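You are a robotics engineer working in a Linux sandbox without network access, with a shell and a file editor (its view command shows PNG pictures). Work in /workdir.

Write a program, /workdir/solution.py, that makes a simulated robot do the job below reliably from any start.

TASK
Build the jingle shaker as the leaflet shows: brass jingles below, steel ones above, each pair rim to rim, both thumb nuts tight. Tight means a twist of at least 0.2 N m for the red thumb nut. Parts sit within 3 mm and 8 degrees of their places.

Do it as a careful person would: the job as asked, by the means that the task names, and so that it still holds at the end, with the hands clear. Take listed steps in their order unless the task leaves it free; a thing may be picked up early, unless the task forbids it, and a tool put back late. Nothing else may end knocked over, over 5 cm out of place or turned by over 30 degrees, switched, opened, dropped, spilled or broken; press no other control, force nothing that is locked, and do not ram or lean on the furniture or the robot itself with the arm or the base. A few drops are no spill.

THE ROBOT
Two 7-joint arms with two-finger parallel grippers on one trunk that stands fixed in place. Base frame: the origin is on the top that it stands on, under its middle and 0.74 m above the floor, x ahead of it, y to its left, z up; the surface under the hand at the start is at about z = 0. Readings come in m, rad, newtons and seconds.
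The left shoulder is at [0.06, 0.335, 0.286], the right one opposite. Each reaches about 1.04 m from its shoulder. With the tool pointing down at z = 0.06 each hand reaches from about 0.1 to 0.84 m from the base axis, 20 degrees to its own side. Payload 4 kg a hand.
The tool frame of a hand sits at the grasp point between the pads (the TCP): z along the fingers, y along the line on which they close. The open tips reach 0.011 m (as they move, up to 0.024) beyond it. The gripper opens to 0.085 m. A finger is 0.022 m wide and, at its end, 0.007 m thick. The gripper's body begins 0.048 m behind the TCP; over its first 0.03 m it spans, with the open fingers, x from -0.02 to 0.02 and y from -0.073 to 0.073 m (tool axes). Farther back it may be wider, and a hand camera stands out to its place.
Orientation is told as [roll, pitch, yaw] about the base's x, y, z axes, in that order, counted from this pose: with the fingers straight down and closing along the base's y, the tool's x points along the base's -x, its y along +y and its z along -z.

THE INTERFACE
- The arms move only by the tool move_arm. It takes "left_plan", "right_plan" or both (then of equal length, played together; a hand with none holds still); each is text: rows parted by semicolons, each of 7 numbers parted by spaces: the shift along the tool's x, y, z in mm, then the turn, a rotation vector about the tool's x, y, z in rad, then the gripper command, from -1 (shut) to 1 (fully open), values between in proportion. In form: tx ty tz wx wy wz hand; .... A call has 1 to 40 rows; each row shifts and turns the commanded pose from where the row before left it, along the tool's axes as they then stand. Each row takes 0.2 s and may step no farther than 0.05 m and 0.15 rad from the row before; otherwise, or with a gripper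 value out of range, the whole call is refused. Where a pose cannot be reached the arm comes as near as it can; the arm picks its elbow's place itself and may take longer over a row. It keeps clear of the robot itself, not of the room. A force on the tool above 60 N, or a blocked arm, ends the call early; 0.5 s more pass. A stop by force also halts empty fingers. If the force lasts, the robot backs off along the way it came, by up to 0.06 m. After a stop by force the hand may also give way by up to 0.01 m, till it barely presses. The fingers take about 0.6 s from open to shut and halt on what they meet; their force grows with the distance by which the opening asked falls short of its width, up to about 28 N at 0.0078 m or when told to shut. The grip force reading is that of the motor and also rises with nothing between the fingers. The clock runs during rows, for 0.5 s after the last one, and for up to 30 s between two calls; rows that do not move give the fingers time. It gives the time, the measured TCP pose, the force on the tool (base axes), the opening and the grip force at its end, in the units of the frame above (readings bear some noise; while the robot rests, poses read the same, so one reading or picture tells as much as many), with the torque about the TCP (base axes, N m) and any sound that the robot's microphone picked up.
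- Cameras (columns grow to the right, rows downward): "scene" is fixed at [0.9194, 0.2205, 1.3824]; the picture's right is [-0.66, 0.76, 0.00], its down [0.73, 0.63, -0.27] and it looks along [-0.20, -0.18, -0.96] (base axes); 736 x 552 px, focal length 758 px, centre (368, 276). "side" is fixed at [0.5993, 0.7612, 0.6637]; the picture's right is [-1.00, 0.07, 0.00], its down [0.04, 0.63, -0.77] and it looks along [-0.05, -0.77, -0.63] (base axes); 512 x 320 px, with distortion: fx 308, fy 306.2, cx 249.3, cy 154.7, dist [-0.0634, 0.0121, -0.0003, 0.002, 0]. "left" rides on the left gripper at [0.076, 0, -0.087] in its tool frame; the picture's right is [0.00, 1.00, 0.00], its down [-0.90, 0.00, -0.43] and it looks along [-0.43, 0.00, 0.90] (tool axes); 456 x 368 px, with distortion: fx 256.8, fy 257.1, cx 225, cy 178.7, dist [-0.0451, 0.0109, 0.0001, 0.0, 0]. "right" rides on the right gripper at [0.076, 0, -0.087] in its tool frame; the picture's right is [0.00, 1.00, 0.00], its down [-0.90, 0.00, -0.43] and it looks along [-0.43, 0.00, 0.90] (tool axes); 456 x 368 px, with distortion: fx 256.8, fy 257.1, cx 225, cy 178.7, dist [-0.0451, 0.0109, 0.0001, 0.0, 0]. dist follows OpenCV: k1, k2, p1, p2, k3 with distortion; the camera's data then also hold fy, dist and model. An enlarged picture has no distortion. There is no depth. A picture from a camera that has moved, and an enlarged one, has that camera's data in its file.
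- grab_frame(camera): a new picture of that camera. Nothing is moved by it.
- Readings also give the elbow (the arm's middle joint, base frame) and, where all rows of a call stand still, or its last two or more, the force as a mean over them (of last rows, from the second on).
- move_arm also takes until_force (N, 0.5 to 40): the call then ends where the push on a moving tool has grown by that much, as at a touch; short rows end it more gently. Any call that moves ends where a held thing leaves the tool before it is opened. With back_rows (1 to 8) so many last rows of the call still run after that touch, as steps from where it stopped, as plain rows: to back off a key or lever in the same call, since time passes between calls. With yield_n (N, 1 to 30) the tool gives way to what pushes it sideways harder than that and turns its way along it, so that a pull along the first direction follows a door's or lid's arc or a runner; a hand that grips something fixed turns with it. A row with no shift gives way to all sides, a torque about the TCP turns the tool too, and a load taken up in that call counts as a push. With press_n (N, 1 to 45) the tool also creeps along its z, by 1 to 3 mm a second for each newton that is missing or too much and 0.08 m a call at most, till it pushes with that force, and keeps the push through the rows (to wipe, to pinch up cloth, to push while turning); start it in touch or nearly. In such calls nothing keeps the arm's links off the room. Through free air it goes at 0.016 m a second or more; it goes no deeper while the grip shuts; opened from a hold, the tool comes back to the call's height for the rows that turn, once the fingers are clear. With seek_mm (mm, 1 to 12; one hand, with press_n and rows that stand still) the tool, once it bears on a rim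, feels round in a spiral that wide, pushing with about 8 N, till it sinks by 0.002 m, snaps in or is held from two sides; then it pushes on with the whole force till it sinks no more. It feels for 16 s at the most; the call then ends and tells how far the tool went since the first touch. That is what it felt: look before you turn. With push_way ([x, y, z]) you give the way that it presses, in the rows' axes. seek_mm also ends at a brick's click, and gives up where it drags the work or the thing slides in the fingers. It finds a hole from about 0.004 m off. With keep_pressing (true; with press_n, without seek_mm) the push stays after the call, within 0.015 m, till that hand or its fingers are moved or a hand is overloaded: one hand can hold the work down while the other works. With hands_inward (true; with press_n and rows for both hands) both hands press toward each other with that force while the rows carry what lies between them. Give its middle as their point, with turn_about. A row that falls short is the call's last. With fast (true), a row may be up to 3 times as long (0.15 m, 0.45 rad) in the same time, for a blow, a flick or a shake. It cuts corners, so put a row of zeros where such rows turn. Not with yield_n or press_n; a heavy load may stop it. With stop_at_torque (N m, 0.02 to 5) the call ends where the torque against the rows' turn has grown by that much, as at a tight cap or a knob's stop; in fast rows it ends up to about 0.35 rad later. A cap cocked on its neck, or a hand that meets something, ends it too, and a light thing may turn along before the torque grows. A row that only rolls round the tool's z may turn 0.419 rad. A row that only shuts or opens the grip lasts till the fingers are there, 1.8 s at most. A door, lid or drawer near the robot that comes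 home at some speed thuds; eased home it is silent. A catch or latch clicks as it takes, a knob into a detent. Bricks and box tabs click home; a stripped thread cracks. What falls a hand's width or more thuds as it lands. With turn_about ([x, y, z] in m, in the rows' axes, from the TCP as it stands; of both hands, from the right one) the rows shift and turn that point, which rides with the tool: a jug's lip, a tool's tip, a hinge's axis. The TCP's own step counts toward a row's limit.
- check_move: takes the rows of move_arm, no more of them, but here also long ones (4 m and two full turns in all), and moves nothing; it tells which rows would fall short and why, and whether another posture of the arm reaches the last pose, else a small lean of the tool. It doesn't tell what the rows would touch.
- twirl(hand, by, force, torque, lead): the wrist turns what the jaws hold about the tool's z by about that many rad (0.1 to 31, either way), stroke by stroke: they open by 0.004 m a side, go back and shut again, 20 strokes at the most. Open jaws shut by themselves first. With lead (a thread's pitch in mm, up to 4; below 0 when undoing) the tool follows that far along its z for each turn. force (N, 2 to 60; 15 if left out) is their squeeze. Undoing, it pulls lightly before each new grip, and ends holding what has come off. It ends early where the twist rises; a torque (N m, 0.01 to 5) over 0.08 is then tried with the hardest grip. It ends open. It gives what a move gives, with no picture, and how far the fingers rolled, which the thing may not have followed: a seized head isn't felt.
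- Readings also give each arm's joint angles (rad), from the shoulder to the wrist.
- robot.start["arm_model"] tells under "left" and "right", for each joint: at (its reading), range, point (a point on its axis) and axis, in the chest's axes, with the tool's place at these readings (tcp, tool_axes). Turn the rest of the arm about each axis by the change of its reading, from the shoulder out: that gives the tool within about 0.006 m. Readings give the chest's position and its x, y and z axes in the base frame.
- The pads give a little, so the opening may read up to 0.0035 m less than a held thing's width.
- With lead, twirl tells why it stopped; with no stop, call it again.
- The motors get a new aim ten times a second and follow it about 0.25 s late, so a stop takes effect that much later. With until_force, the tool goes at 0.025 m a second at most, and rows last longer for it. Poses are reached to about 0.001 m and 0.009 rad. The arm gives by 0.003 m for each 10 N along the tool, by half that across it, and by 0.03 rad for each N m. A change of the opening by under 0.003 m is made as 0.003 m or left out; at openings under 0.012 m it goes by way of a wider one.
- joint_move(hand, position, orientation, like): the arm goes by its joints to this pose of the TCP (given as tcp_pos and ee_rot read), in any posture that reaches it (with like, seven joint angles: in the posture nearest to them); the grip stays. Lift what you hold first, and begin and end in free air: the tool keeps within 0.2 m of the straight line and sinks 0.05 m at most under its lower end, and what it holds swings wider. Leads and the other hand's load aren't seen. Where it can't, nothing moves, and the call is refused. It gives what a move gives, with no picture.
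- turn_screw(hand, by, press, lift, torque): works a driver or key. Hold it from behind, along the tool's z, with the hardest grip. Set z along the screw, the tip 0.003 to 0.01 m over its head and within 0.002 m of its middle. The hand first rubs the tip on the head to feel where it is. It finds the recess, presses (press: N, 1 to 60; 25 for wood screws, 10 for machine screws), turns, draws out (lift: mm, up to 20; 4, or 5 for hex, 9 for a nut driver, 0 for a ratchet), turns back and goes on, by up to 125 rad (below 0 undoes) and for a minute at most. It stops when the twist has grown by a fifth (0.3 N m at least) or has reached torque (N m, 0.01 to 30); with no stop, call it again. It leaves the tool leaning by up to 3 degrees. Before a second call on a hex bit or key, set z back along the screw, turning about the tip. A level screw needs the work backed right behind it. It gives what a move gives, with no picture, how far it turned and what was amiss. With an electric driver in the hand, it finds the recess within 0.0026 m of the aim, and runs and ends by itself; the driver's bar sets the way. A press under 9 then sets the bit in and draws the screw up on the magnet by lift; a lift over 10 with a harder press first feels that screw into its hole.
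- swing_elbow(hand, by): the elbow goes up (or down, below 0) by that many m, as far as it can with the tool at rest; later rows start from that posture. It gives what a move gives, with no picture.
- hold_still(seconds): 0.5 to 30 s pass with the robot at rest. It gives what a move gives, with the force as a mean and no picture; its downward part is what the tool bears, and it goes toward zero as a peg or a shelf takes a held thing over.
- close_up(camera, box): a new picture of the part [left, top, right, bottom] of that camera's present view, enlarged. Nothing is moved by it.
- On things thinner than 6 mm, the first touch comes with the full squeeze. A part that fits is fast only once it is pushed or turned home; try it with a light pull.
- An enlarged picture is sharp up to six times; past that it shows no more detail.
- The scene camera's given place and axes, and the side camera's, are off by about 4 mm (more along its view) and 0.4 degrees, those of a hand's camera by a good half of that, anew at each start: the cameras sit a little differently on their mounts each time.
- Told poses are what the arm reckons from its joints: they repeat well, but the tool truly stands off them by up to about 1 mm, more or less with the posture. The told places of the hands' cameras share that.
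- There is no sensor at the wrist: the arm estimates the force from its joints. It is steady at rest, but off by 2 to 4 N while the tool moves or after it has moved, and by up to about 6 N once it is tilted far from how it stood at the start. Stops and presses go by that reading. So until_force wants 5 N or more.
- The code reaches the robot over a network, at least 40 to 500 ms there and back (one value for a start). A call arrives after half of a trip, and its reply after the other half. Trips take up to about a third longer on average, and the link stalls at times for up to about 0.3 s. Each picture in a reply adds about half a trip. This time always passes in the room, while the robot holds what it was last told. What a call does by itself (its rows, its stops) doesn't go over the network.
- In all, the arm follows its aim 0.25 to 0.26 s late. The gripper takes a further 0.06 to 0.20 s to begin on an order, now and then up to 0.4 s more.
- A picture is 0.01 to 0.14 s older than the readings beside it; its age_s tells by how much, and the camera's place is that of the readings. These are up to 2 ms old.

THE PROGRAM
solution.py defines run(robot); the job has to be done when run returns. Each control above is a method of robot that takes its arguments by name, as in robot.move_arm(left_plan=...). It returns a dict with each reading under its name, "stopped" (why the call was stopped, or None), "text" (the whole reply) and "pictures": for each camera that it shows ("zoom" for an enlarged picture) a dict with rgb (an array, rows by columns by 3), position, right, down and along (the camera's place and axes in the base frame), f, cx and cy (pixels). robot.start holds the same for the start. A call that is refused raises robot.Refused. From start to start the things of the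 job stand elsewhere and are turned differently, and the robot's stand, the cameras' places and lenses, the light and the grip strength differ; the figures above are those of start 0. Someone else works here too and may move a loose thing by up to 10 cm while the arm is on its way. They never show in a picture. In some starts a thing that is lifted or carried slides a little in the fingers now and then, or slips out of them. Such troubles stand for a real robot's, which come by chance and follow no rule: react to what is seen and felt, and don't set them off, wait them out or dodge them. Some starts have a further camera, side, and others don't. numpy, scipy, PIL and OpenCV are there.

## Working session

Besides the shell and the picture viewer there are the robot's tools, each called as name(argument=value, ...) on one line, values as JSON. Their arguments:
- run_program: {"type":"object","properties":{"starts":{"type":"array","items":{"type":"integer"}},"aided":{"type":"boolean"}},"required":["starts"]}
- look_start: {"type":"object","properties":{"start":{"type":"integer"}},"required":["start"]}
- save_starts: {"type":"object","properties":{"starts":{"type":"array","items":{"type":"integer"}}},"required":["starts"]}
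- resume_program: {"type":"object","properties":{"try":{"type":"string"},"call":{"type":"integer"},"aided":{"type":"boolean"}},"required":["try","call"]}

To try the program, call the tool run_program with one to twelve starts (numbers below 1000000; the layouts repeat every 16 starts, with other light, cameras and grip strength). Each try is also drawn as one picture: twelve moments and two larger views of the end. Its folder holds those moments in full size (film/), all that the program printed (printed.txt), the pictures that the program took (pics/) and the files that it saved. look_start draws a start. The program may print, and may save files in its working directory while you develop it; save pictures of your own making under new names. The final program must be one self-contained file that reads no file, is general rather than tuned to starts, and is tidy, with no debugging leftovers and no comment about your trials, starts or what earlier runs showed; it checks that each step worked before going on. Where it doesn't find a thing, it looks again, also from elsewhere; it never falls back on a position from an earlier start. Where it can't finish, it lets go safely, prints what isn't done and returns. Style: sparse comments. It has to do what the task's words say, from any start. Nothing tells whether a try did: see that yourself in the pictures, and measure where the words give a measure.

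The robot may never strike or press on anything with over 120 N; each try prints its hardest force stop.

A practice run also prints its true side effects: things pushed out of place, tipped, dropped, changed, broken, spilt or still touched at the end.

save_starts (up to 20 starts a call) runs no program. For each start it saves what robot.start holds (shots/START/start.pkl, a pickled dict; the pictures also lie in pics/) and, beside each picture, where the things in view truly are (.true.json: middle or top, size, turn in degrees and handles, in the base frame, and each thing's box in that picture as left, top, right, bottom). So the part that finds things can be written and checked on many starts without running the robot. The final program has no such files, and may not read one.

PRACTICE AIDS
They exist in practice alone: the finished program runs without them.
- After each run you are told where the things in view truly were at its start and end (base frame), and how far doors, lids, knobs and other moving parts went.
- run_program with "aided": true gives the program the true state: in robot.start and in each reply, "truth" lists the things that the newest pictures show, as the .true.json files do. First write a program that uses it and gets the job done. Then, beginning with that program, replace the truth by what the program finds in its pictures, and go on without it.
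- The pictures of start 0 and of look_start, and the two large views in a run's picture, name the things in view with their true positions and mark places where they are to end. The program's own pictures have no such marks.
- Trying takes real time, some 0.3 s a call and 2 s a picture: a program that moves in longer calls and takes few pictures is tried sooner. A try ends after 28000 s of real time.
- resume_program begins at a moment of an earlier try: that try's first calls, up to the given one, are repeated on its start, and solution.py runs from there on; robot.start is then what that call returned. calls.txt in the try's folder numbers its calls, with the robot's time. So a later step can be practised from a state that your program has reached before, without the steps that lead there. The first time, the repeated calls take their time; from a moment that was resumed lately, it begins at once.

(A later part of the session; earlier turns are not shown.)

```bash
cd /workdir && cat src/h_bench.py src/z_log.py
```

```text
LAYERS = [("brass", "cup", PINS, 0.0234), ("brass", "dome", PINS, 0.024), ("black", "spacer", BOLTS, 0.044),
          ("yellow", "rail", (0.0,), 0.054), ("steel", "cup", PINS, 0.0594), ("steel", "dome", PINS, 0.06),
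          ("black", "spacer", BOLTS, 0.08), ("green", "rail", (0.0,), 0.09), ("red", "nut", BOLTS, 0.1118)]
SEATS = [Body(kind, s * X + z * UP, EYE3, colour) for colour, kind, posts, z in LAYERS for s in posts]
HANDLE = Body("handle", 0.185 * X + BAR_TOP * UP)
NUT_HOME, LEAD, TIGHT = 0.105, 0.001 / (2 * np.pi), 0.2


class Bench:
    """What is known of the table, and how to look at it and move over it."""

    def __init__(self, robot):
        self.robot = robot
        self.arms = [Arm(robot, "left"), Arm(robot, "right")]
        self.frame, self.stack, self.loose, self.lost, self.unsure, self.tight = None, [], [], None, None, 0
        self.leaflet, self.rests = np.zeros((0, 3)), np.zeros((0, 4))
        self.table = np.zeros(GRID.shape[:2], bool)
        self.bare = self.table.copy()
        self.scene_mount = np.zeros(6)

    def other(self, arm):
        return self.arms[arm is self.arms[0]]

    def obstacles(self, arm, but=None, neighbour=True):
        things = [balls(self.leaflet, 0.02), balls(line(0 * UP, 0.7 * UP, 12)[0], 0.06), self.rests]
        things += [balls(line(each.shoulder * FLAT, each.shoulder, 8)[0], 0.055) for each in self.arms]
        things += [part.spheres() + [0, 0, 0, 0.003] for part in self.loose if part is not but and part.score > 0.55]
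        things += [self.frame.spheres()] if self.frame else []
        things += [self.other(arm).spheres() + [0, 0, 0, 0.02]] if neighbour else []
        return np.vstack(things)

    def travel(self, arm, p, R, but=None):
        """Up to a safe height, across, and down to a pose; higher where something is in the way."""
        arm.raise_elbow()
        boxes, obstacles = envelope(arm.width, arm.held), self.obstacles(arm, but)
        start, routes = (arm.aim_p, arm.aim_R), []
        for lift in (0.0, 0.05, 0.1, 0.15, 0.2, 0.25):
            ends = []
            for q, S in (start, (p, R)):
                heights = np.linspace(max(q[2], SAFE + lowest(S, boxes)), max(q[2], SAFE + lowest(S, boxes) + lift), 9)
                ends.append(max(((np.r_[q[:2], z], S) for z in heights),
                                key=lambda pose: pose[0][2] - 10 * max(arm.posture(*pose)[0] - 0.71, 0)))
            way = arm.path(*ends, 0.03 if arm.held else 0.045)
            q, S = (np.array(each) for each in zip(*way))
            cost = 4 * lift + (0.1 * arm.strain(q, S) + crowding(q, S, boxes, obstacles, 0.008)).max()
            routes.append((cost, ends, way))
            if cost < 4 * lift + 0.3:
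                break
        cost, ends, way = min(routes, key=lambda route: route[0])
        LOG.say("  travel", arm.name, p, "cost %.1f" % cost, len(routes))  # dev
        rise = arm.path(start, ends[0], 0.02) if size(ends[0][0] - start[0]) > 0.001 else []
        low = np.r_[p[:2], max(p[2], SAFE + lowest(R, boxes))]
        arm.play(rise + way + arm.path(ends[1], (low, R), 0.025))
        if low[2] > p[2] + 0.001:
            arm.go(p, R, 0.005, until_force=25)

    def rest_pose(self, arm, aside=False):
        p = np.array([0.36, 0.62 * arm.side, 0.4] if aside else [0.47, 0.42 * arm.side, 0.39])
        return p, tool(bearing(p - arm.shoulder) + np.pi)

    def park(self, arm, aside=False):
        p, R = self.rest_pose(arm, aside)
        if size(arm.p - p) > 0.02:
            self.travel(arm, p, R)
            if abs(arm.joints[2]) > 1.3 and not arm.held and self.other(arm).p[1] * arm.side < 0:
                arm.unwind()
                self.travel(arm, p, R)

    def clash(self, arm, p, R):
        """A penalty for a pose that comes near the other arm at rest."""
        return over(-gap_between(arm.spheres(p, R), self.other(arm).spheres(*self.rest_pose(self.other(arm)))), -0.06, 0.06)

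    def make_room(self, arm, p, R):
        self.park(self.other(arm), arm.name == "right" and self.clash(arm, p, R) > 0)

    def wake(self):
        """Brings both arms from wherever they start to their resting posture."""
        for arm in self.arms:
            arm.opening = 0.06
            arm.go(np.r_[arm.p[:2], max(arm.p[2], 0.36)])
        for arm in self.arms:
            self.park(arm)

    def scene_view(self):
        view = View(self.robot.grab_frame(camera="scene")["pictures"]["scene"], self.scene_mount)
        LOG.view(None, view)  # dev
        return view.without([cloud for arm in self.arms for cloud in arm.outline()])

    def sweep(self):
        """Pictures from the hands, high over the table."""
        views = []
        for arm in self.arms:
            for x, y, pitch in ((0.47, 0.42, 0.0), (0.62, 0.3, 0.45), (0.56, 0.05, 0.3), (0.42, 0.12, 0.0)):
                p = np.array([x, y * arm.side, 0.34])
                self.travel(arm, p, tool(bearing(p - arm.shoulder) + np.pi, pitch))
                held = [arm.held.carried(arm.p, arm.R).hull(0.003)] if arm.held else []
                views.append(arm.photo().without(held + self.other(arm).outline()))
            self.park(arm)
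        return views

    def survey(self, thorough=False):
        """Finds roughly where everything is, from the scene camera and if need be from the hands."""
        for arm in self.arms:
            self.park(arm)
        charts = [Chart(view) for view in [self.scene_view()] + (self.sweep() if thorough else [])]
        for chart in charts:
            self.table |= ndimage.binary_dilation(chart.table(), iterations=4)
        self.bare = charts[0].maps["table"] * charts[0].seen > 0.5
        frame = next((f for f in (chart.frame(self.table) for chart in charts) if f.score > 0.72), None)
        leaflet = frame and next((card for score, card in (chart.leaflet(frame.p) for chart in charts) if score > 0.6), None)
        LOG.say("survey", thorough, frame and (frame.score, frame.p, bearing(frame.R[:, 0])), leaflet is not None)  # dev
        if not thorough and (frame is None or leaflet is None and not len(self.leaflet)):
            return self.survey(True)
        if frame is None:
            raise Setback("the frame is not to be seen")
        if leaflet is not None:
            self.leaflet = leaflet
            for arm in self.arms:
                arm.hazards = leaflet[leaflet[:, 2] > 0.1]
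        if not self.frame or size(frame.world(0.2 * X) - self.frame.world(0.2 * X)) + size(frame.p - self.frame.p) > 0.025:
            frame.stack, self.frame = self.stack, frame
        self.list_parts(charts)

    def list_parts(self, charts):
        found, mast = [], lattice([-0.07, -0.07, 0.0], [0.07, 0.07, 0.7])
        handle = self.frame.world(lattice([0.12, -0.017, 0.0], [0.22, 0.017, BAR_TOP]))
        placed = [seat.carried(self.frame.p, self.frame.R) for seat in self.stack]
        likes = {"brass": ("yellow",), "black": ("steel", "yellow", "green")}
        for colour in ("yellow", "green", "brass", "steel", "black", "red"):
            if sum(seat.colour == colour for seat in self.stack) == sum(seat.colour == colour for seat in SEATS):
                continue
            clouds = [mast] + [part.hull(0.003) for part in placed + found if part.colour in (colour, *likes.get(colour, ()))]
            clouds += [self.leaflet] + ([handle] if colour == "red" else [self.frame.hull()] if colour == "black" else [])
            for chart in charts:
                find = chart.rails if COLOUR_KINDS[colour] == ("rail",) else chart.discs
                for part in find(colour, self.table, clouds):
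                    twin = [old for old in found if old.colour == colour and size(old.middle - part.middle) < 0.018]
                    found += [] if twin else [part]
        for k, part in enumerate(found):
            for old in self.loose:
                if old.checked and old.colour == part.colour and size((old.middle - part.middle) * FLAT) < 0.008:
                    found[k] = old
        self.loose = found
        if not len(self.rests):
            rests = [part.world(lattice([-0.082, -0.024, -0.01], [0.082, 0.024, -0.01], (2, 7, 1)))
                     for part in found if part.kind == "rail"]
            self.rests = balls(np.vstack(rests + [np.zeros((0, 3))]) * FLAT + 0.012 * UP, 0.009)
        LOG.say("loose", *["%s %.2f (%.3f %.3f);" % (b.colour, b.score, *b.middle[:2]) for b in found])  # dev

    def look(self, arm, target, distance, roll=None):
        arm.opening = arm.opening if arm.held else 0.056
        cost, p, R = vantage(arm, target, distance, self.obstacles(arm, neighbour=False), roll)
        if cost > 3 * HOPELESS:
            raise Setback("there is no place to look from")
        self.make_room(arm, p, R)
        self.travel(arm, p, R)
        arm.go(p, R, rest=1)

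    def sight_frame(self, view):
        """The frame in a wide view, near where it was thought to be."""
        guess = self.frame.placed()
        guess.marks = [part for part in self.stack if part.colour == "green"]
        frame = refine([view], guess, **ON_TABLE, widths=(4.0, 3.0, 2.0, 1.5))
        if frame.score < 0.6:
            turned = (guess.placed(R=turn(UP * a) @ guess.R) for a in np.arange(-8, 9) * 0.012)
            frame = best([frame, refine([view], best(match(view, body, 0.025) for body in turned), **ON_TABLE)])
        LOG.fit("sight_frame", frame, view, self.frame)  # dev
        if frame.score < 0.45:
            raise Setback("the frame is not where it was")
        return self.frame.placed(frame.p, frame.R)

    def calibrate(self, arm):
        """Fits the camera's mounting and the frame's pose to views from three sides."""
        wide, close = [], []
        for roll in (-1.4, 0.0, 1.4):
            self.look(arm, self.frame.world(0.05 * UP), 0.26, roll)
            wide.append(arm.photo(self.frame.world(0.05 * UP), 0.15))
            self.frame = self.sight_frame(wide[-1])
            close += [arm.photo(self.frame.world(s * X + 0.095 * UP), 0.025) for s in BOLTS]
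        frame = refine(wide, self.frame, **ON_TABLE, widths=(14.0, 9.0, 5.0, 3.0, 2.0), remount=True)
        for view in close:
            view.remount(wide[0].mount)
        frame = refine(wide + close, frame, **ON_TABLE, widths=(6.0, 4.0, 3.0, 2.0, 1.5), remount=True)
        worst = min(refine([view], frame, 1e-6, 1e-6, widths=(1.5,)).score for view in wide)
        LOG.say("calibrate", arm.name, wide[0].mount * 1000, frame.p, bearing(frame.R[:, 0]), frame.score, worst)  # dev
        if worst < 0.45:
            raise Setback("the views of the frame do not agree")
        arm.mount, self.frame = wide[0].mount, frame

    def align_scene(self):
        for arm in self.arms:
            self.park(arm)
        view = self.scene_view()
        fit = refine([view], self.frame, 1e-6, 1e-6, widths=(9.0, 6.0, 4.0, 2.0), remount=True)
        LOG.say("scene mount", view.mount * 1000, fit.score)  # dev
        if fit.score > 0.35:
            self.scene_mount = view.mount
        self.list_parts([Chart(view)])
import pickle, time as _time
np.set_printoptions(suppress=True, linewidth=220, precision=4)
class _Log:
    def __init__(s): s.n=0; s.f=None; s.calls=0; s.t=0
    def move(s,a,reply,miss,twist):
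        s.t=reply['t']; s.calls+=1
        extra={k:v for k,v in reply.items() if not(k.startswith(('left','right','chest','stopped','stops so')) or k in('t','text','truth','pictures'))}
        print('   ',a.name[0],reply['t'],a.p,'e',np.round(miss*1000,1),np.round(twist*1000).astype(int),'F',a.force,'Tz',a.torque[2],'w',a.width,a.squeeze,'q',np.round(a.joints,1),'ed %.0f gap %.0f'%(1000*size(a.elbow-a.posture(a.p,a.R)[1]),1000*(gap_between(a.spheres()[10:30],balls(a.hazards,0))+0.008 if len(a.hazards) else 1)),(a.stopped or '')[:90],extra or '')
    def say(s,*a): print(*[np.round(x,4) if isinstance(x,(float,np.floating,np.ndarray)) else x for x in a])
    def pic(s,**d):
        if s.f is None: s.f=open('log.pkl','wb')
        pickle.dump(d,s.f); s.f.flush(); print('  pic',s.n,d.get('tag','')); s.n+=1
LOG=_Log()
def _view(s,arm,view):
    s.v=view; view.n=s.n
    d=dict(position=view.told_p,right=view.told_R[:,0],down=view.told_R[:,1],along=view.told_R[:,2],f=view.f[0],fy=view.f[1],cx=view.c[0]+.5,cy=view.c[1]+.5,dist=view.dist,jpg=cv2.imencode('.jpg',view.rgb.astype(np.uint8),[1,96,cv2.IMWRITE_JPEG_SAMPLING_FACTOR,cv2.IMWRITE_JPEG_SAMPLING_FACTOR_444])[1],mount=view.mount,n=s.n)
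    if arm: d.update(hand=arm.name,tcp=arm.p,R=arm.R,w=arm.width)
    if s.f is None: s.f=open('log.pkl','wb')
    pickle.dump(d,s.f); s.f.flush(); s.n+=1
def _fit(s,tag,b,view,ref):
    print('  FIT',tag,'#%s'%(view.n if view else '-'),b.kind,b.colour,'score %.2f'%b.score,np.round(b.p*1000,1),'d',np.round((b.middle-ref.middle)*1000,1),'tilt %.1f'%np.degrees(b.tilt),'yaw %.2f'%np.degrees(bearing(b.R[:,0])) if b.kind in('rail','frame') else '')
    if view:
        pickle.dump(dict(fit=tag,n=view.n,kind=b.kind,colour=b.colour,p=b.p,R=b.R,score=b.score,ref_p=ref.p,ref_R=ref.R,ref_kind=ref.kind,stack=[(x.kind,x.p) for x in b.stack]),s.f); s.f.flush()
_Log.view=_view; _Log.fit=_fit
def _state(s,J):
    d=dict(t=s.t,mounts=[a.mount for a in J.arms],frame=(J.frame.p,J.frame.R),n=len(J.stack),scene=J.scene_mount,rests=J.rests,leaflet=J.leaflet)
    pickle.dump(d,open('state_%02d_%d.pkl'%(len(J.stack),s.t),'wb'))
_Log.state=_state
```

```bash
cd /workdir && sed -n 1,300p src/i_job.py
```

```text
class Job(Bench):
    def goal(self, seat):
        return seat.carried(self.frame.p, self.frame.R)

    def berth(self, arm, goal, hold, steady=0.1):
        """Cost and hand pose for letting go of a held part at a goal."""
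        floor = 0.0 if goal.kind == "rail" else goal.p[2] - goal.shape.below
        obstacles = self.obstacles(arm, neighbour=False)
        return rank(arm, alike(goal), hold, grip_width(hold) + 0.008, obstacles, floor, steady=steady)

    def grasp(self, arm, part, hold, steady=0.1):
        obstacles = self.obstacles(arm, part, neighbour=False)
        return rank(arm, alike(part), hold, grip_width(part) + part.shape.gap, obstacles, floor_under(part), True, steady)

    def way(self, part, goal, pitches=(0.0, 0.17, -0.17, 0.33, -0.33, 0.5)):
        """The cheapest way to take a part to a goal: its cost, the arm and the hold."""
        ways = []
        offsets = (0.0, 0.03, -0.03, 0.06, -0.06) if part.kind == "rail" else (0.0,)
        for arm, pitch, offset in itertools.product(self.arms, (0.2, 0.3) if lies_flat(part) else pitches, offsets):
            cost = 4 * min(pitch ** 2, 0.5) + 400 * offset ** 2
            if all(cost < known[0] for known in ways):
                hold = holding(part, pitch, offset)
                for step, p, R in (self.grasp(arm, part, hold), self.berth(arm, goal, hold)):
                    cost += step + self.clash(arm, p, R)
                ways.append((cost, arm, hold))
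        return min(ways, key=lambda way: way[0])

    def free_spots(self, part):
        """Poses for a part on the bare table, near the middle and apart from each other."""
        room = ndimage.distance_transform_edt(self.bare) * CELL
        for ball in self.obstacles(self.arms[0], neighbour=False):
            near = np.abs(GRID[:, 0, 0] - ball[0]) < 0.2
            room[near] = np.minimum(room[near], np.linalg.norm(GRID[near] - ball[:2], axis=-1) - ball[3])
        merit = np.minimum(room, part.shape.half[0] + 0.05) - 0.1 * np.linalg.norm(GRID - [0.52, 0.0], axis=-1)
        spots = []
        for _ in range(5):
            cell = np.unravel_index(merit.argmax(), merit.shape)
            spots.append(part.placed(np.r_[GRID[cell], part.shape.below], self.frame.R))
            merit[np.linalg.norm(GRID - GRID[cell], axis=-1) < 0.07] = -1
        return spots

    def next_carry(self, part, goal):
        """The arm and hold for a part's next carry, and a spot on the table if it can't go straight to its goal."""
        cost, arm, hold = self.way(part, goal)
        LOG.say("way", cost, arm.name, hold.p, hold.tilt)  # dev
        if cost < 10:
            return arm, hold, None
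        spots, steep = self.free_spots(part), (1.0, 1.15, -0.55, -0.7)
        if part.kind in ("spacer", "nut") and part.tilt > 1.2 and not part.laid:
            lying = [(spot.placed(spot.p * FLAT + part.shape.half[0] * UP + part.shape.below / 2 * across(heading(a)),
                                  turn(-np.pi / 2 * heading(a))), spot)
                     for spot in spots for a in np.arange(6 if part.kind == "spacer" else 12) * np.pi / 6]
            relays = [(self.way(*pair, steep)[0], self.way(part, pair[0], (1.57,)), pair[0]) for pair in lying]
        else:
            pitches = (0.0, 0.33, -0.33, 0.6) + (steep if part.tilt > 0.6 else ())
            relays = [(self.way(spot, goal)[0], self.way(part, spot, pitches), spot) for spot in spots]
        onward, way, spot = min(relays, key=lambda relay: relay[0] + relay[1][0])
        LOG.say("relay", way[0], onward, way[1].name, way[2].p, way[2].tilt, spot.p, spot.R[:, 2])  # dev
        if min(cost, way[0]) > 2 * HOPELESS:
            raise Setback("the %s cannot be reached" % part.kind)
        return (arm, hold, None) if cost < way[0] + onward + 5 else (*way[1:], spot)

    def inspect(self, rough):
        """Looks closely at a thing from the survey and puts what is found in its place."""
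        distance, span = (0.3, 0.03) if rough.kind == "rail" else (0.21, 0.014)
        costs = [vantage(arm, rough.middle, distance, self.obstacles(arm, neighbour=False))[0]
                 + 10 * size(rough.p - arm.shoulder) for arm in self.arms]
        self.loose.remove(rough)
        if min(costs) > 3 * HOPELESS:
            return None
        arm = self.arms[int(np.argmin(costs))]
        self.look(arm, rough.middle, distance)
        view = arm.photo(rough.middle, rough.shape.half[0] + span + 0.005)
        part = locate(view, rough, span)
        LOG.fit("inspect", part, view, rough)  # dev
        part.colour, part.checked, part.laid = paint_of(view, part), True, rough.laid
        seated = any(size(self.goal(seat).middle - part.middle) < 0.008 for seat in self.stack)
        if part.score < 0.55 or seated:
            return None
        self.loose = [old for old in self.loose if old.colour != part.colour or size(old.middle - part.middle) > 0.012]
        self.loose.append(part)
        return part

    def stray(self):
        """The part that was lost, if it has fallen on the frame."""
        top = max([BAR_TOP] + [part.p[2] for part in self.stack if part.kind == "rail"])
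        for s in (0.028, -0.028, 0.084, -0.084) + (PINS if self.lost.kind == "nut" else ()):
            rough = self.goal(self.lost.placed(s * X + (top + self.lost.shape.below) * UP, EYE3, 0.0))
            if size((rough.p - self.lost.p) * FLAT) < 0.15 and rough.kind != "rail":
                rough.perch = top
                self.loose.append(rough)
                part = self.inspect(rough)
                if part:
                    return part
        self.lost = None
        return None

    def fetch(self, seat):
        """A loose part for a seat: a jingle that lies the wrong way up only if there is no other."""
        def doubt(part):
            return (1.0 if part.checked and part.kind != seat.kind else 0.0) + max(0.62 - part.score, 0)

        stray = self.lost and self.stray()
        if stray:
            return stray
        for effort, limit in enumerate((0.0, 0.15, 1.5)):
            if effort:
                self.survey(effort == 2)
            rough = [part for part in self.loose if part.colour == seat.colour and doubt(part) <= limit]
            rough.sort(key=lambda part: 10 * doubt(part) + size(part.p - self.frame.p) - 0.2 * part.checked)
            for each in rough[:8]:
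                part = self.inspect(each) if each in self.loose else None
                if part and (part.kind, part.colour) == (seat.kind, seat.colour):
                    return part
        upside_down = [part for part in self.loose if part.colour == seat.colour and part.checked]
        if upside_down:
            return max(upside_down, key=lambda part: part.p[2] - 0.05 * part.tilt)
        raise Setback("no %s %s is to be found" % (seat.colour, seat.kind))

    def pick(self, arm, part, hold):
        _, p, R = self.grasp(arm, part, hold)
        self.make_room(arm, p, R)
        arm.opening = grip_width(part) + part.shape.gap
        self.travel(arm, p + 0.04 * UP, R, part)
        arm.go(p + 0.04 * UP, R, rest=1)
        view = arm.photo(part.middle, part.shape.half[0] + 0.014)
        self.loose.remove(part)
        seen = find_again(view, part, 0.005)
        LOG.fit("before pick", seen, view, part)  # dev
        if seen.score < 0.5:
            raise Setback("the %s is not where it was" % part.kind)
        part = seen.placed(R=turn(swing(seen.R[:, 2], UP)) @ seen.R) if seen.tilt < 0.04 else seen
        _, p, R = self.grasp(arm, part, hold, steady=5.0)
        if lies_flat(part):
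            p = self.pinch(arm, part, hold, p, R)
        else:
            arm.go(p + 0.03 * UP, R, 0.01)
            arm.go(p, R, 0.005, rest=1, touch=True, until_force=12)
            if arm.stopped or arm.p[2] > p[2] + 0.0025:
                self.rests = np.vstack([self.rests, self.snag(arm)])
                raise Setback("the fingers met something beside the %s" % part.kind)
            arm.jaws(0.0)
        if abs(arm.width - grip_width(part)) > 0.0035:
            raise Setback("the fingers did not close on the %s" % part.kind)
        arm.held = hold.placed(hold.p + (part.within(p, R).middle - hold.middle) * [1, 0, 1])
        arm.go(arm.aim_p + 0.02 * UP, step=0.006)

    def snag(self, arm):
        """Obstacles that stand for whatever the fingertips have met."""
        tips = [[0.0, side * (arm.width / 2 + 0.005), tip_reach(arm.width)] for side in (-1, 1)]
        return balls(arm.p + np.array(tips) @ arm.R.T, 0.0)

    def pinch(self, arm, part, hold, p, R):
        """Catches a dome that lies flat with the pads' lower corners, pressed down and closed lightly."""
        p = np.r_[p[:2], hand_pose(part.placed(np.r_[part.p[:2], floor_under(part) + 0.0006], R @ hold.R), hold)[0][2]]
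        arm.go(p + 0.015 * UP, R, 0.01)
        arm.jaws(0.0475)
        arm.settle(p + 0.003 * UP, R)
        arm.go(p - 0.003 * UP, R, 0.002, rest=2, touch=True)
        arm.jaws(0.0433)
        arm.go(p + 0.004 * UP, R, 0.002, touch=True)
        if arm.squeeze < 1.5:
            raise Setback("the fingers slid over the dome")
        return p

    def see_hold(self, arm, view=None):
        """Measures how a part sits in the hand; gives how far it has slid and swung."""
        guess = arm.held.carried(arm.p, arm.R)
        view = view or arm.photo(guess.middle, guess.shape.half[0] + 0.012)
        part = find_held(view, guess, arm.R)
        LOG.fit("hold", part, view, guess)  # dev
        if part.score < 0.4:
            raise Setback("the %s does not show in the hand" % part.kind)
        arm.held = part.within(arm.p, arm.R)
        return size(part.p - guess.p), size(part.R[:, 2] - guess.R[:, 2])

    def put_down(self, arm, goal=None):
        """Sets what the arm holds on the bare table."""
        goal = goal or min(self.free_spots(arm.held), key=lambda spot: self.berth(arm, spot, arm.held)[0])
        _, p, R = self.berth(arm, goal, arm.held)
        self.make_room(arm, p, R)
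        self.travel(arm, p + 0.03 * UP, R)
        arm.go(p + 0.03 * UP, R, rest=1)
        with contextlib.suppress(Setback):
            self.see_hold(arm)
        _, p, R = self.berth(arm, goal, arm.held, steady=5.0)
        arm.go(p + 0.01 * UP, R, 0.01)
        arm.go(p + 0.0003 * UP, R, 0.003, rest=1, touch=True, until_force=10)
        part = arm.held.carried(arm.p, arm.R).placed(score=1.0)
        part.laid, part.perch = True, 0.0
        self.let_go(arm)
        self.loose.append(part)

    def meeting(self, giver, hold):
        """Poses in which the two hands face each other, fingers crosswise, with the held part between them."""
        options, away = [], giver.held.R[:, 2] * np.sign(giver.held.R[2, 2])
        for x, angle, sign in itertools.product((0.5, 0.56), np.arange(24) * np.pi / 12, (-1, 1)):
            R = turn(angle * Y) @ turn(swing(away, -giver.side * Y))
            p, wide = [x, 0.0, 0.32] - R @ giver.held.p, sign * unit(R[:, 1] * [1, 0, 1])
            S = np.column_stack([wide, np.cross(giver.side * Y, wide), giver.side * Y])
            poses = (p, R), (other_way_up(giver.held.carried(p, R)).p - S @ hold.p, S)
            options.append((sum(arm.strain(q, T) + crowding(q[None], T[None], hand_boxes(0.06), balls(self.leaflet, 0.04))[0]
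                                for arm, (q, T) in zip((giver, self.other(giver)), poses)), poses))
        LOG.say("NOTE meeting", min(o[0] for o in options))  # dev
        return min(options, key=lambda option: option[0])[1]

    def turn_over(self, part):
        """Picks a part up and passes it to the other hand, which takes it from its underside; gives that arm."""
        pitches = (0.2, 0.3) if lies_flat(part) else np.pi * (part.kind == "nut") + np.array([0.0, 0.3, -0.3])
        ways = [(arm, holding(part, pitch), np.sin(pitch) ** 2) for arm in self.arms for pitch in pitches]
        giver, hold, _ = min(ways, key=lambda way: self.grasp(way[0], part, way[1])[0] + way[2])
        self.pick(giver, part, hold)
        self.rise(giver)
        self.see_hold(giver)
        taker, hold = self.other(giver), holding(other_way_up(giver.held), 0.0)
        (p, R), (q, S) = self.meeting(giver, hold)
        self.travel(giver, p - 0.08 * R[:, 2], R)
        taker.opening = grip_width(part) + 0.02
        self.travel(taker, q - 0.08 * S[:, 2], S)
        giver.settle(p, R)
        taker.go(q, S, 0.005, rest=1, until_force=15)
        taker.jaws(0.0)
        if abs(taker.width - grip_width(part)) < 0.0035:
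            giver.held, taker.held = None, hold
        free = giver if taker.held else taker
        free.jaws(grip_width(part) + 0.02)
        for arm in (free, self.other(free)):
            arm.go(arm.aim_p - 0.08 * arm.aim_R[:, 2], step=0.02)
        if free is taker:
            raise Setback("the other hand missed the %s" % part.kind)
        return taker

    def let_go(self, arm):
        arm.held = None
        arm.jaws(min(arm.width + 0.009, 0.085))
        self.rise(arm)

    def rise(self, arm):
        height = SAFE + lowest(arm.aim_R, envelope(arm.width, arm.held))
        if arm.aim_p[2] < height - 0.002:
            arm.go(np.r_[arm.aim_p[:2], height], step=0.014, rest=1)

    def sight(self, arm, seat):
        """From just beside the post, measures both the frame and the part in the hand."""
        for _ in range(3):
            cost, p, R = self.berth(arm, self.goal(seat), arm.held, steady=1.0)
            if cost > HOPELESS:
                self.put_down(arm)
                raise Setback("the %s cannot be put on as it is held" % seat.kind)
            self.make_room(arm, p, R)
            back, side = unit(R[:, 0] * FLAT), unit(R[:, 1] * FLAT)
            p = np.r_[p[:2], SAFE + lowest(R, envelope(arm.width, arm.held))]
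            offsets = [0.04 * back + k * 0.045 * side + 0.035 * UP for k in (-1, 1)] if seat.kind == "rail" else [-0.027 * back]
            p = min((p + offset for offset in offsets), key=lambda q: arm.strain(q, R) + size(q - arm.shoulder))
            self.travel(arm, p, R)
            arm.go(p, R, rest=1)
            before, wide = self.frame, arm.photo()
            try:
                self.frame = self.sight_frame(wide.without([arm.held.carried(arm.p, arm.R).hull(0.002)]))
            except Setback:
                self.survey()
                continue
            if size(self.frame.world(0.1 * X) - before.world(0.1 * X)) + size(self.frame.p - before.p) > 0.012:
                continue
            if seat.kind == "rail":
                self.see_hold(arm, wide)
                post = BOLTS[int(self.frame.R[:, 0] @ back > 0)]
            else:
                self.see_hold(arm)
                post = seat.p[0]
            close = arm.photo(self.frame.world(post * X + post_top(seat) * UP), 0.025)
            views = [view.without([arm.held.carried(arm.p, arm.R).hull(0.001)]) for view in (wide, close)]
            self.frame = refine(views, self.frame, **ON_TABLE)
            LOG.fit("post", self.frame, views[1], before)  # dev
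            return
        raise Setback("the frame is not to be seen from the hand")

    def thread(self, arm, seat, nudge):
        """Lowers the held part over the tip of its post; tells whether it went on."""
        _, p, R = self.berth(arm, self.goal(seat), arm.held, steady=5.0)
        mouth = p[2] + (R @ arm.held.p)[2] + (0.0042 if seat.kind == "dome" else -seat.shape.below)
        level = np.r_[p[:2], p[2] + post_top(seat) - mouth] + nudge
        depth = {"nut": 0.004, "rail": 0.006}.get(seat.kind, 0.008)
        arm.go(np.r_[level[:2], arm.aim_p[2]], R, 0.02)
        arm.settle(level + 0.003 * UP, R, 0.01)
        arm.go(level - depth * UP, R, 0.002, rest=1, touch=True, until_force=14)
        if seat.kind == "rail" and not arm.stopped:
            # A closing spiral centres the bolts in the holes, so the rail passes the ledge where their threads end.
            spiral = [(level - depth * UP + 0.00007 * k * heading(k * np.pi / 4), R) for k in range(31, 0, -1)]
            depth = 0.019
            arm.play(spiral + arm.path(spiral[-1], (level - depth * UP, R), 0.002), touch=True, until_force=14)
        blocked = arm.stopped or arm.p[2] > level[2] - depth + 0.0017
        shift, swung = self.see_hold(arm)
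        if blocked or shift > 0.002 or swung > (0.03 if seat.kind == "rail" else 0.1):
            LOG.say("NOT ON", blocked, shift, swung)  # dev
            if seat.kind == "nut" and self.has_caught(arm, seat):
                return True
            self.rise(arm)
            return False
        if seat.kind != "nut":
```

```bash
cd /workdir && sed -n 300,540p src/i_job.py
```

```text
        if seat.kind != "nut":
            height = max(p[2] + 0.0005, post_top(seat) + 0.0015 - 0.048)
            arm.go(np.r_[level[:2], height], R, 0.005, rest=1, touch=True, until_force=14)
            if arm.p[2] > height + 0.004:
                LOG.say("STUCK", arm.p[2] - height)  # dev
                self.rise(arm)
                return False
        return True

    def has_caught(self, arm, seat):
        """Whether the frame follows a light pull on the held nut, as it does once the thread has taken."""
        low, rail = arm.p, self.goal(SEATS[-3])
        arm.go(low + 0.008 * UP, step=0.004, rest=1, touch=True)
        view = arm.photo().without([arm.held.carried(arm.p, arm.R).hull(0.002)])
        raised = rail.placed(rail.p + 0.004 * UP, rail.R @ turn(-0.025 * np.sign(seat.p[0]) * Y))
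        down, up = (refine([view], guess, **ON_TABLE).score for guess in (rail, raised))
        LOG.say("NOTE caught", view.n, down, up)  # dev
        if up > down:
            arm.go(low, step=0.002, rest=1, touch=True)
        return up > down

    def is_seated(self, arm, seat, looks=(None, 0.9)):
        """Whether a seat is filled, judged from where the hand stands and then from elsewhere."""
        for roll in looks:
            if roll is not None:
                self.look(arm, self.goal(seat).middle, 0.28 if seat.kind == "rail" else 0.2, roll)
                self.frame = self.sight_frame(arm.photo())
            goal = self.goal(seat)
            view = arm.photo(goal.middle, seat.shape.half[0] + 0.012)
            part = find_again(view, goal, 0.003)
            LOG.fit("seat", part, view, goal)  # dev
            if seat.kind == "dome":
                cup = find_again(view, Body("cup", goal.p - 0.0006 * UP), 0.003)
                LOG.fit("  rival", cup, None, goal)  # dev
                part = best([part, cup])
            level = part.tilt < 0.14 and abs(part.R[2, 0]) * part.shape.half[0] < 0.003
            if part.kind == seat.kind and part.score > 0.45 and size(part.p - goal.p) < 0.004 and level:
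                return True
        return False

    def mount(self, seat):
        """Brings one part to its seat."""
        if self.unsure and self.is_seated(self.unsure, seat, (0.0, 0.9)):
            return
        self.unsure = None
        for _ in range(4):
            part = self.fetch(seat)
            if part.kind != seat.kind or part.tilt > 2.1:
                arm = self.turn_over(part)
                break
            arm, hold, spot = self.next_carry(part, self.goal(seat))
            self.pick(arm, part, hold)
            if spot is None:
                break
            self.put_down(arm, spot)
        else:
            raise Setback("the %s is out of reach" % seat.kind)
        for attempt in range(6):
            self.sight(arm, seat)
            self.unsure = arm
            if self.thread(arm, seat, 0.0008 * heading(1.7 * attempt) * (attempt > 1)):
                self.let_go(arm)
                if self.is_seated(arm, seat):
                    return
                raise Setback("the %s is not in its place" % seat.kind)
        raise Setback("the %s does not go on" % seat.kind)

    def stances(self, seat, handholds):
        """The arm that best turns a nut and its pose, and where and how the other hand steadies the frame."""
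        nut, options = self.goal(seat), []
        sweep_of_camera = balls(line(nut.p + 0.15 * UP, nut.p + 0.23 * UP, 3)[0], 0.125)
        for arm in self.arms:
            helper = self.other(arm)
            cost, p, R = rank(arm, alike(nut), holding(nut, 0.0), 0.04, self.obstacles(arm, neighbour=False), 0.0)
            obstacles = np.vstack([self.obstacles(helper, neighbour=False), sweep_of_camera, arm.spheres(p, R)])
            for (order, handhold), pitch in itertools.product(enumerate(handholds), (0.0, 0.2, -0.2, 0.4, -0.4)):
                body = self.goal(handhold)
                more, q, S = rank(helper, alike(body), holding(body, pitch), grip_width(body) + body.shape.gap, obstacles, 0.0)
                near = over(-gap_between(arm.spheres(p, R), helper.spheres(q, S)), -0.08, 0.04)
                options.append((cost + more + near + pitch ** 2 + 8 * order, arm, (p, R), handhold, (q, S)))
        LOG.say("stances", sorted((round(float(o[0]), 1), o[1].name, o[3].kind) for o in options)[:3])  # dev
        return min(options, key=lambda option: option[0])[1:]

    def reach_round(self, arm, seat, p, R):
        """Brings the open fingers round a nut on its bolt, or round the handle; gives the hand's place."""
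        goal = self.goal(seat)
        arm.opening = grip_width(seat) + seat.shape.gap
        self.travel(arm, p + 0.03 * UP, R)
        arm.go(p + 0.03 * UP, R, rest=1)
        if seat.kind == "nut":
            p = p + self.see_nut(arm, seat).p - goal.p
        arm.go(p + 0.018 * UP, R, 0.01)
        arm.go(p, R, 0.004, rest=1, touch=True, until_force=12)
        if arm.stopped or arm.p[2] > p[2] + 0.003:
            raise Setback("the fingers met something at the %s" % seat.kind)
        return p

    def see_nut(self, arm, seat):
        goal = self.goal(seat)
        view = arm.photo(goal.middle, 0.032)
        nut = best(find_again(view, goal.placed(np.r_[goal.p[:2], z]), 0.012) for z in (0.105, 0.1085, 0.112))
        LOG.fit("nut", nut, view, goal)  # dev
        if nut.score < 0.45:
            raise Setback("the nut is not where it was")
        seat.p[2] = nut.p[2]
        return nut

    def stroke(self, arm, p, R, ends, step, torque):
        """Rolls the open hand to one angle, grips the nut and turns it to another; gives the arm's clearance at both."""
        arm.opening = grip_width(SEATS[-1]) + 0.009
        back = ends[0] - rotvec(R.T @ arm.aim_R)[2]
        arm.play(arm.rolled(back) + [(p, R @ turn(UP * ends[0]))], touch=True)
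        clear = arm.clearance()
        arm.opening = 0.0
        arm.play(arm.rolled(ends[1] - ends[0], step), touch=True, stop_at_torque=torque)
        if arm.width < grip_width(SEATS[-1]) - 0.004:
            raise Setback("the fingers lost the nut")
        return clear, arm.clearance()

    def run_down(self, arm, p, R, travel):
        """Turns a nut home and on, till it resists hard or the fingers slip; strokes grow while the elbow stays clear."""
        ends, turned = np.array([-0.4, 0.4]), 0.0
        while turned * LEAD < travel + 0.0006:
            clear = self.stroke(arm, p - min(turned * LEAD, travel) * UP, R, ends, 0.41, 2.2 * TIGHT)
            if arm.stopped:
                break
            turned += ends[1] - ends[0]
            ends = np.clip(ends + [-0.4, 0.4] * (np.array(clear) > 0.04), -1.2, 1.2)

    def withstands(self, arm, p, R):
        """Whether a nut stops a slow stroke with more than the twist that counts as tight."""
        for end in (0.3, 0.4, 0.35):
            self.stroke(arm, p, R, (-end, end), 0.08, 1.2 * TIGHT)
            if "torque" in (arm.stopped or ""):
                return True
        return False

    def tighten(self, seat, handholds):
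        arm = self.stances(seat, handholds)[0]
        self.look(arm, self.frame.world(0.05 * UP), 0.26)
        self.frame = self.sight_frame(arm.photo(self.frame.world(0.05 * UP), 0.15))
        arm, (p, R), handhold, helper_pose = self.stances(seat, handholds)
        helper, offset, proofs = self.other(arm), p - self.goal(seat).p, 0
        handholds.sort(key=lambda each: each is handhold)
        self.park(arm)
        self.reach_round(helper, handhold, *helper_pose)
        helper.jaws(0.0)
        for _ in range(6):
            p = self.reach_round(arm, seat, self.goal(seat).p + offset, R)
            travel = max(seat.p[2] - NUT_HOME, 0.0)
            self.run_down(arm, p, R, travel)
            proofs = proofs + 1 if self.withstands(arm, p - travel * UP, R) else 0
            LOG.say("NOTE proofs", proofs, travel)  # dev
            self.let_go(arm)
            if proofs == 2:
                break
        nut = self.see_nut(arm, seat)
        self.let_go(helper)
        if not proofs or nut.p[2] > NUT_HOME + 0.002:
            raise Setback("the nut is not tight")

    def free_hands(self):
        """Lets go of the frame, and sets down what is still held."""
        for arm in self.arms:
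            arm.read(self.robot.hold_still(seconds=0.5))
            if arm.held and arm.width < grip_width(arm.held) - 0.005:
                self.lost, arm.held = arm.held.carried(arm.p, arm.R), None
            if not arm.held and arm.squeeze > 0.8:
                arm.jaws(min(max(arm.opening, arm.width + 0.008), 0.085))
            self.rise(arm)
        for arm in self.arms:
            if arm.held:
                self.put_down(arm)

    def persist(self, step, *args, tries=7):
        for attempt in range(tries):
            try:
                if attempt:
                    self.free_hands()
                    self.survey()
                return step(*args)
            except (Setback, self.robot.Refused) as trouble:
                last = trouble
                print("Setback:", trouble)
        raise Setback(last)

    def prepare(self):
        self.wake()
        self.survey()
        for arm in self.arms[::-1]:
            self.calibrate(arm)
        self.align_scene()

    def build(self):
        self.persist(self.prepare)
        for seat in SEATS[len(self.stack):]:
            LOG.state(self)  # dev
            LOG.say("=== SEAT", len(self.stack), seat.colour, seat.kind, seat.p, "t", LOG.t)  # dev
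            self.lost = self.unsure = None
            self.persist(self.mount, seat)
            self.stack.append(seat.placed(seat.p.copy()))
        far, near = self.stack[-2:]
        for nut, handholds in ((near, [far]), (far, [HANDLE, near])):
            LOG.say("=== TIGHTEN t", LOG.t); LOG.state(self)  # dev
            with contextlib.suppress(Setback):
                self.persist(self.tighten, nut, handholds, tries=4)
                self.tight += 1

    def leave(self):
        self.free_hands()
        for arm in self.arms:
            self.park(arm)


def post_top(seat):
    return PIN_TOP if seat.kind in ("cup", "dome") else BOLT_TOP


def run(robot):
    job = Job(robot)
    with contextlib.suppress(Setback):
        job.build()
    for _ in range(3):
        with contextlib.suppress(Setback, robot.Refused):
            job.leave()
            break
    missing = ["%s %s" % (seat.colour, seat.kind) for seat in SEATS[len(job.stack):]]
    if missing or job.tight < 2:
        print("Not done. Parts not put on: %s. Nuts not tight: %d." % (", ".join(missing) or "none", 2 - job.tight))
    else:
        print("The shaker is built and both nuts are tight.")
```

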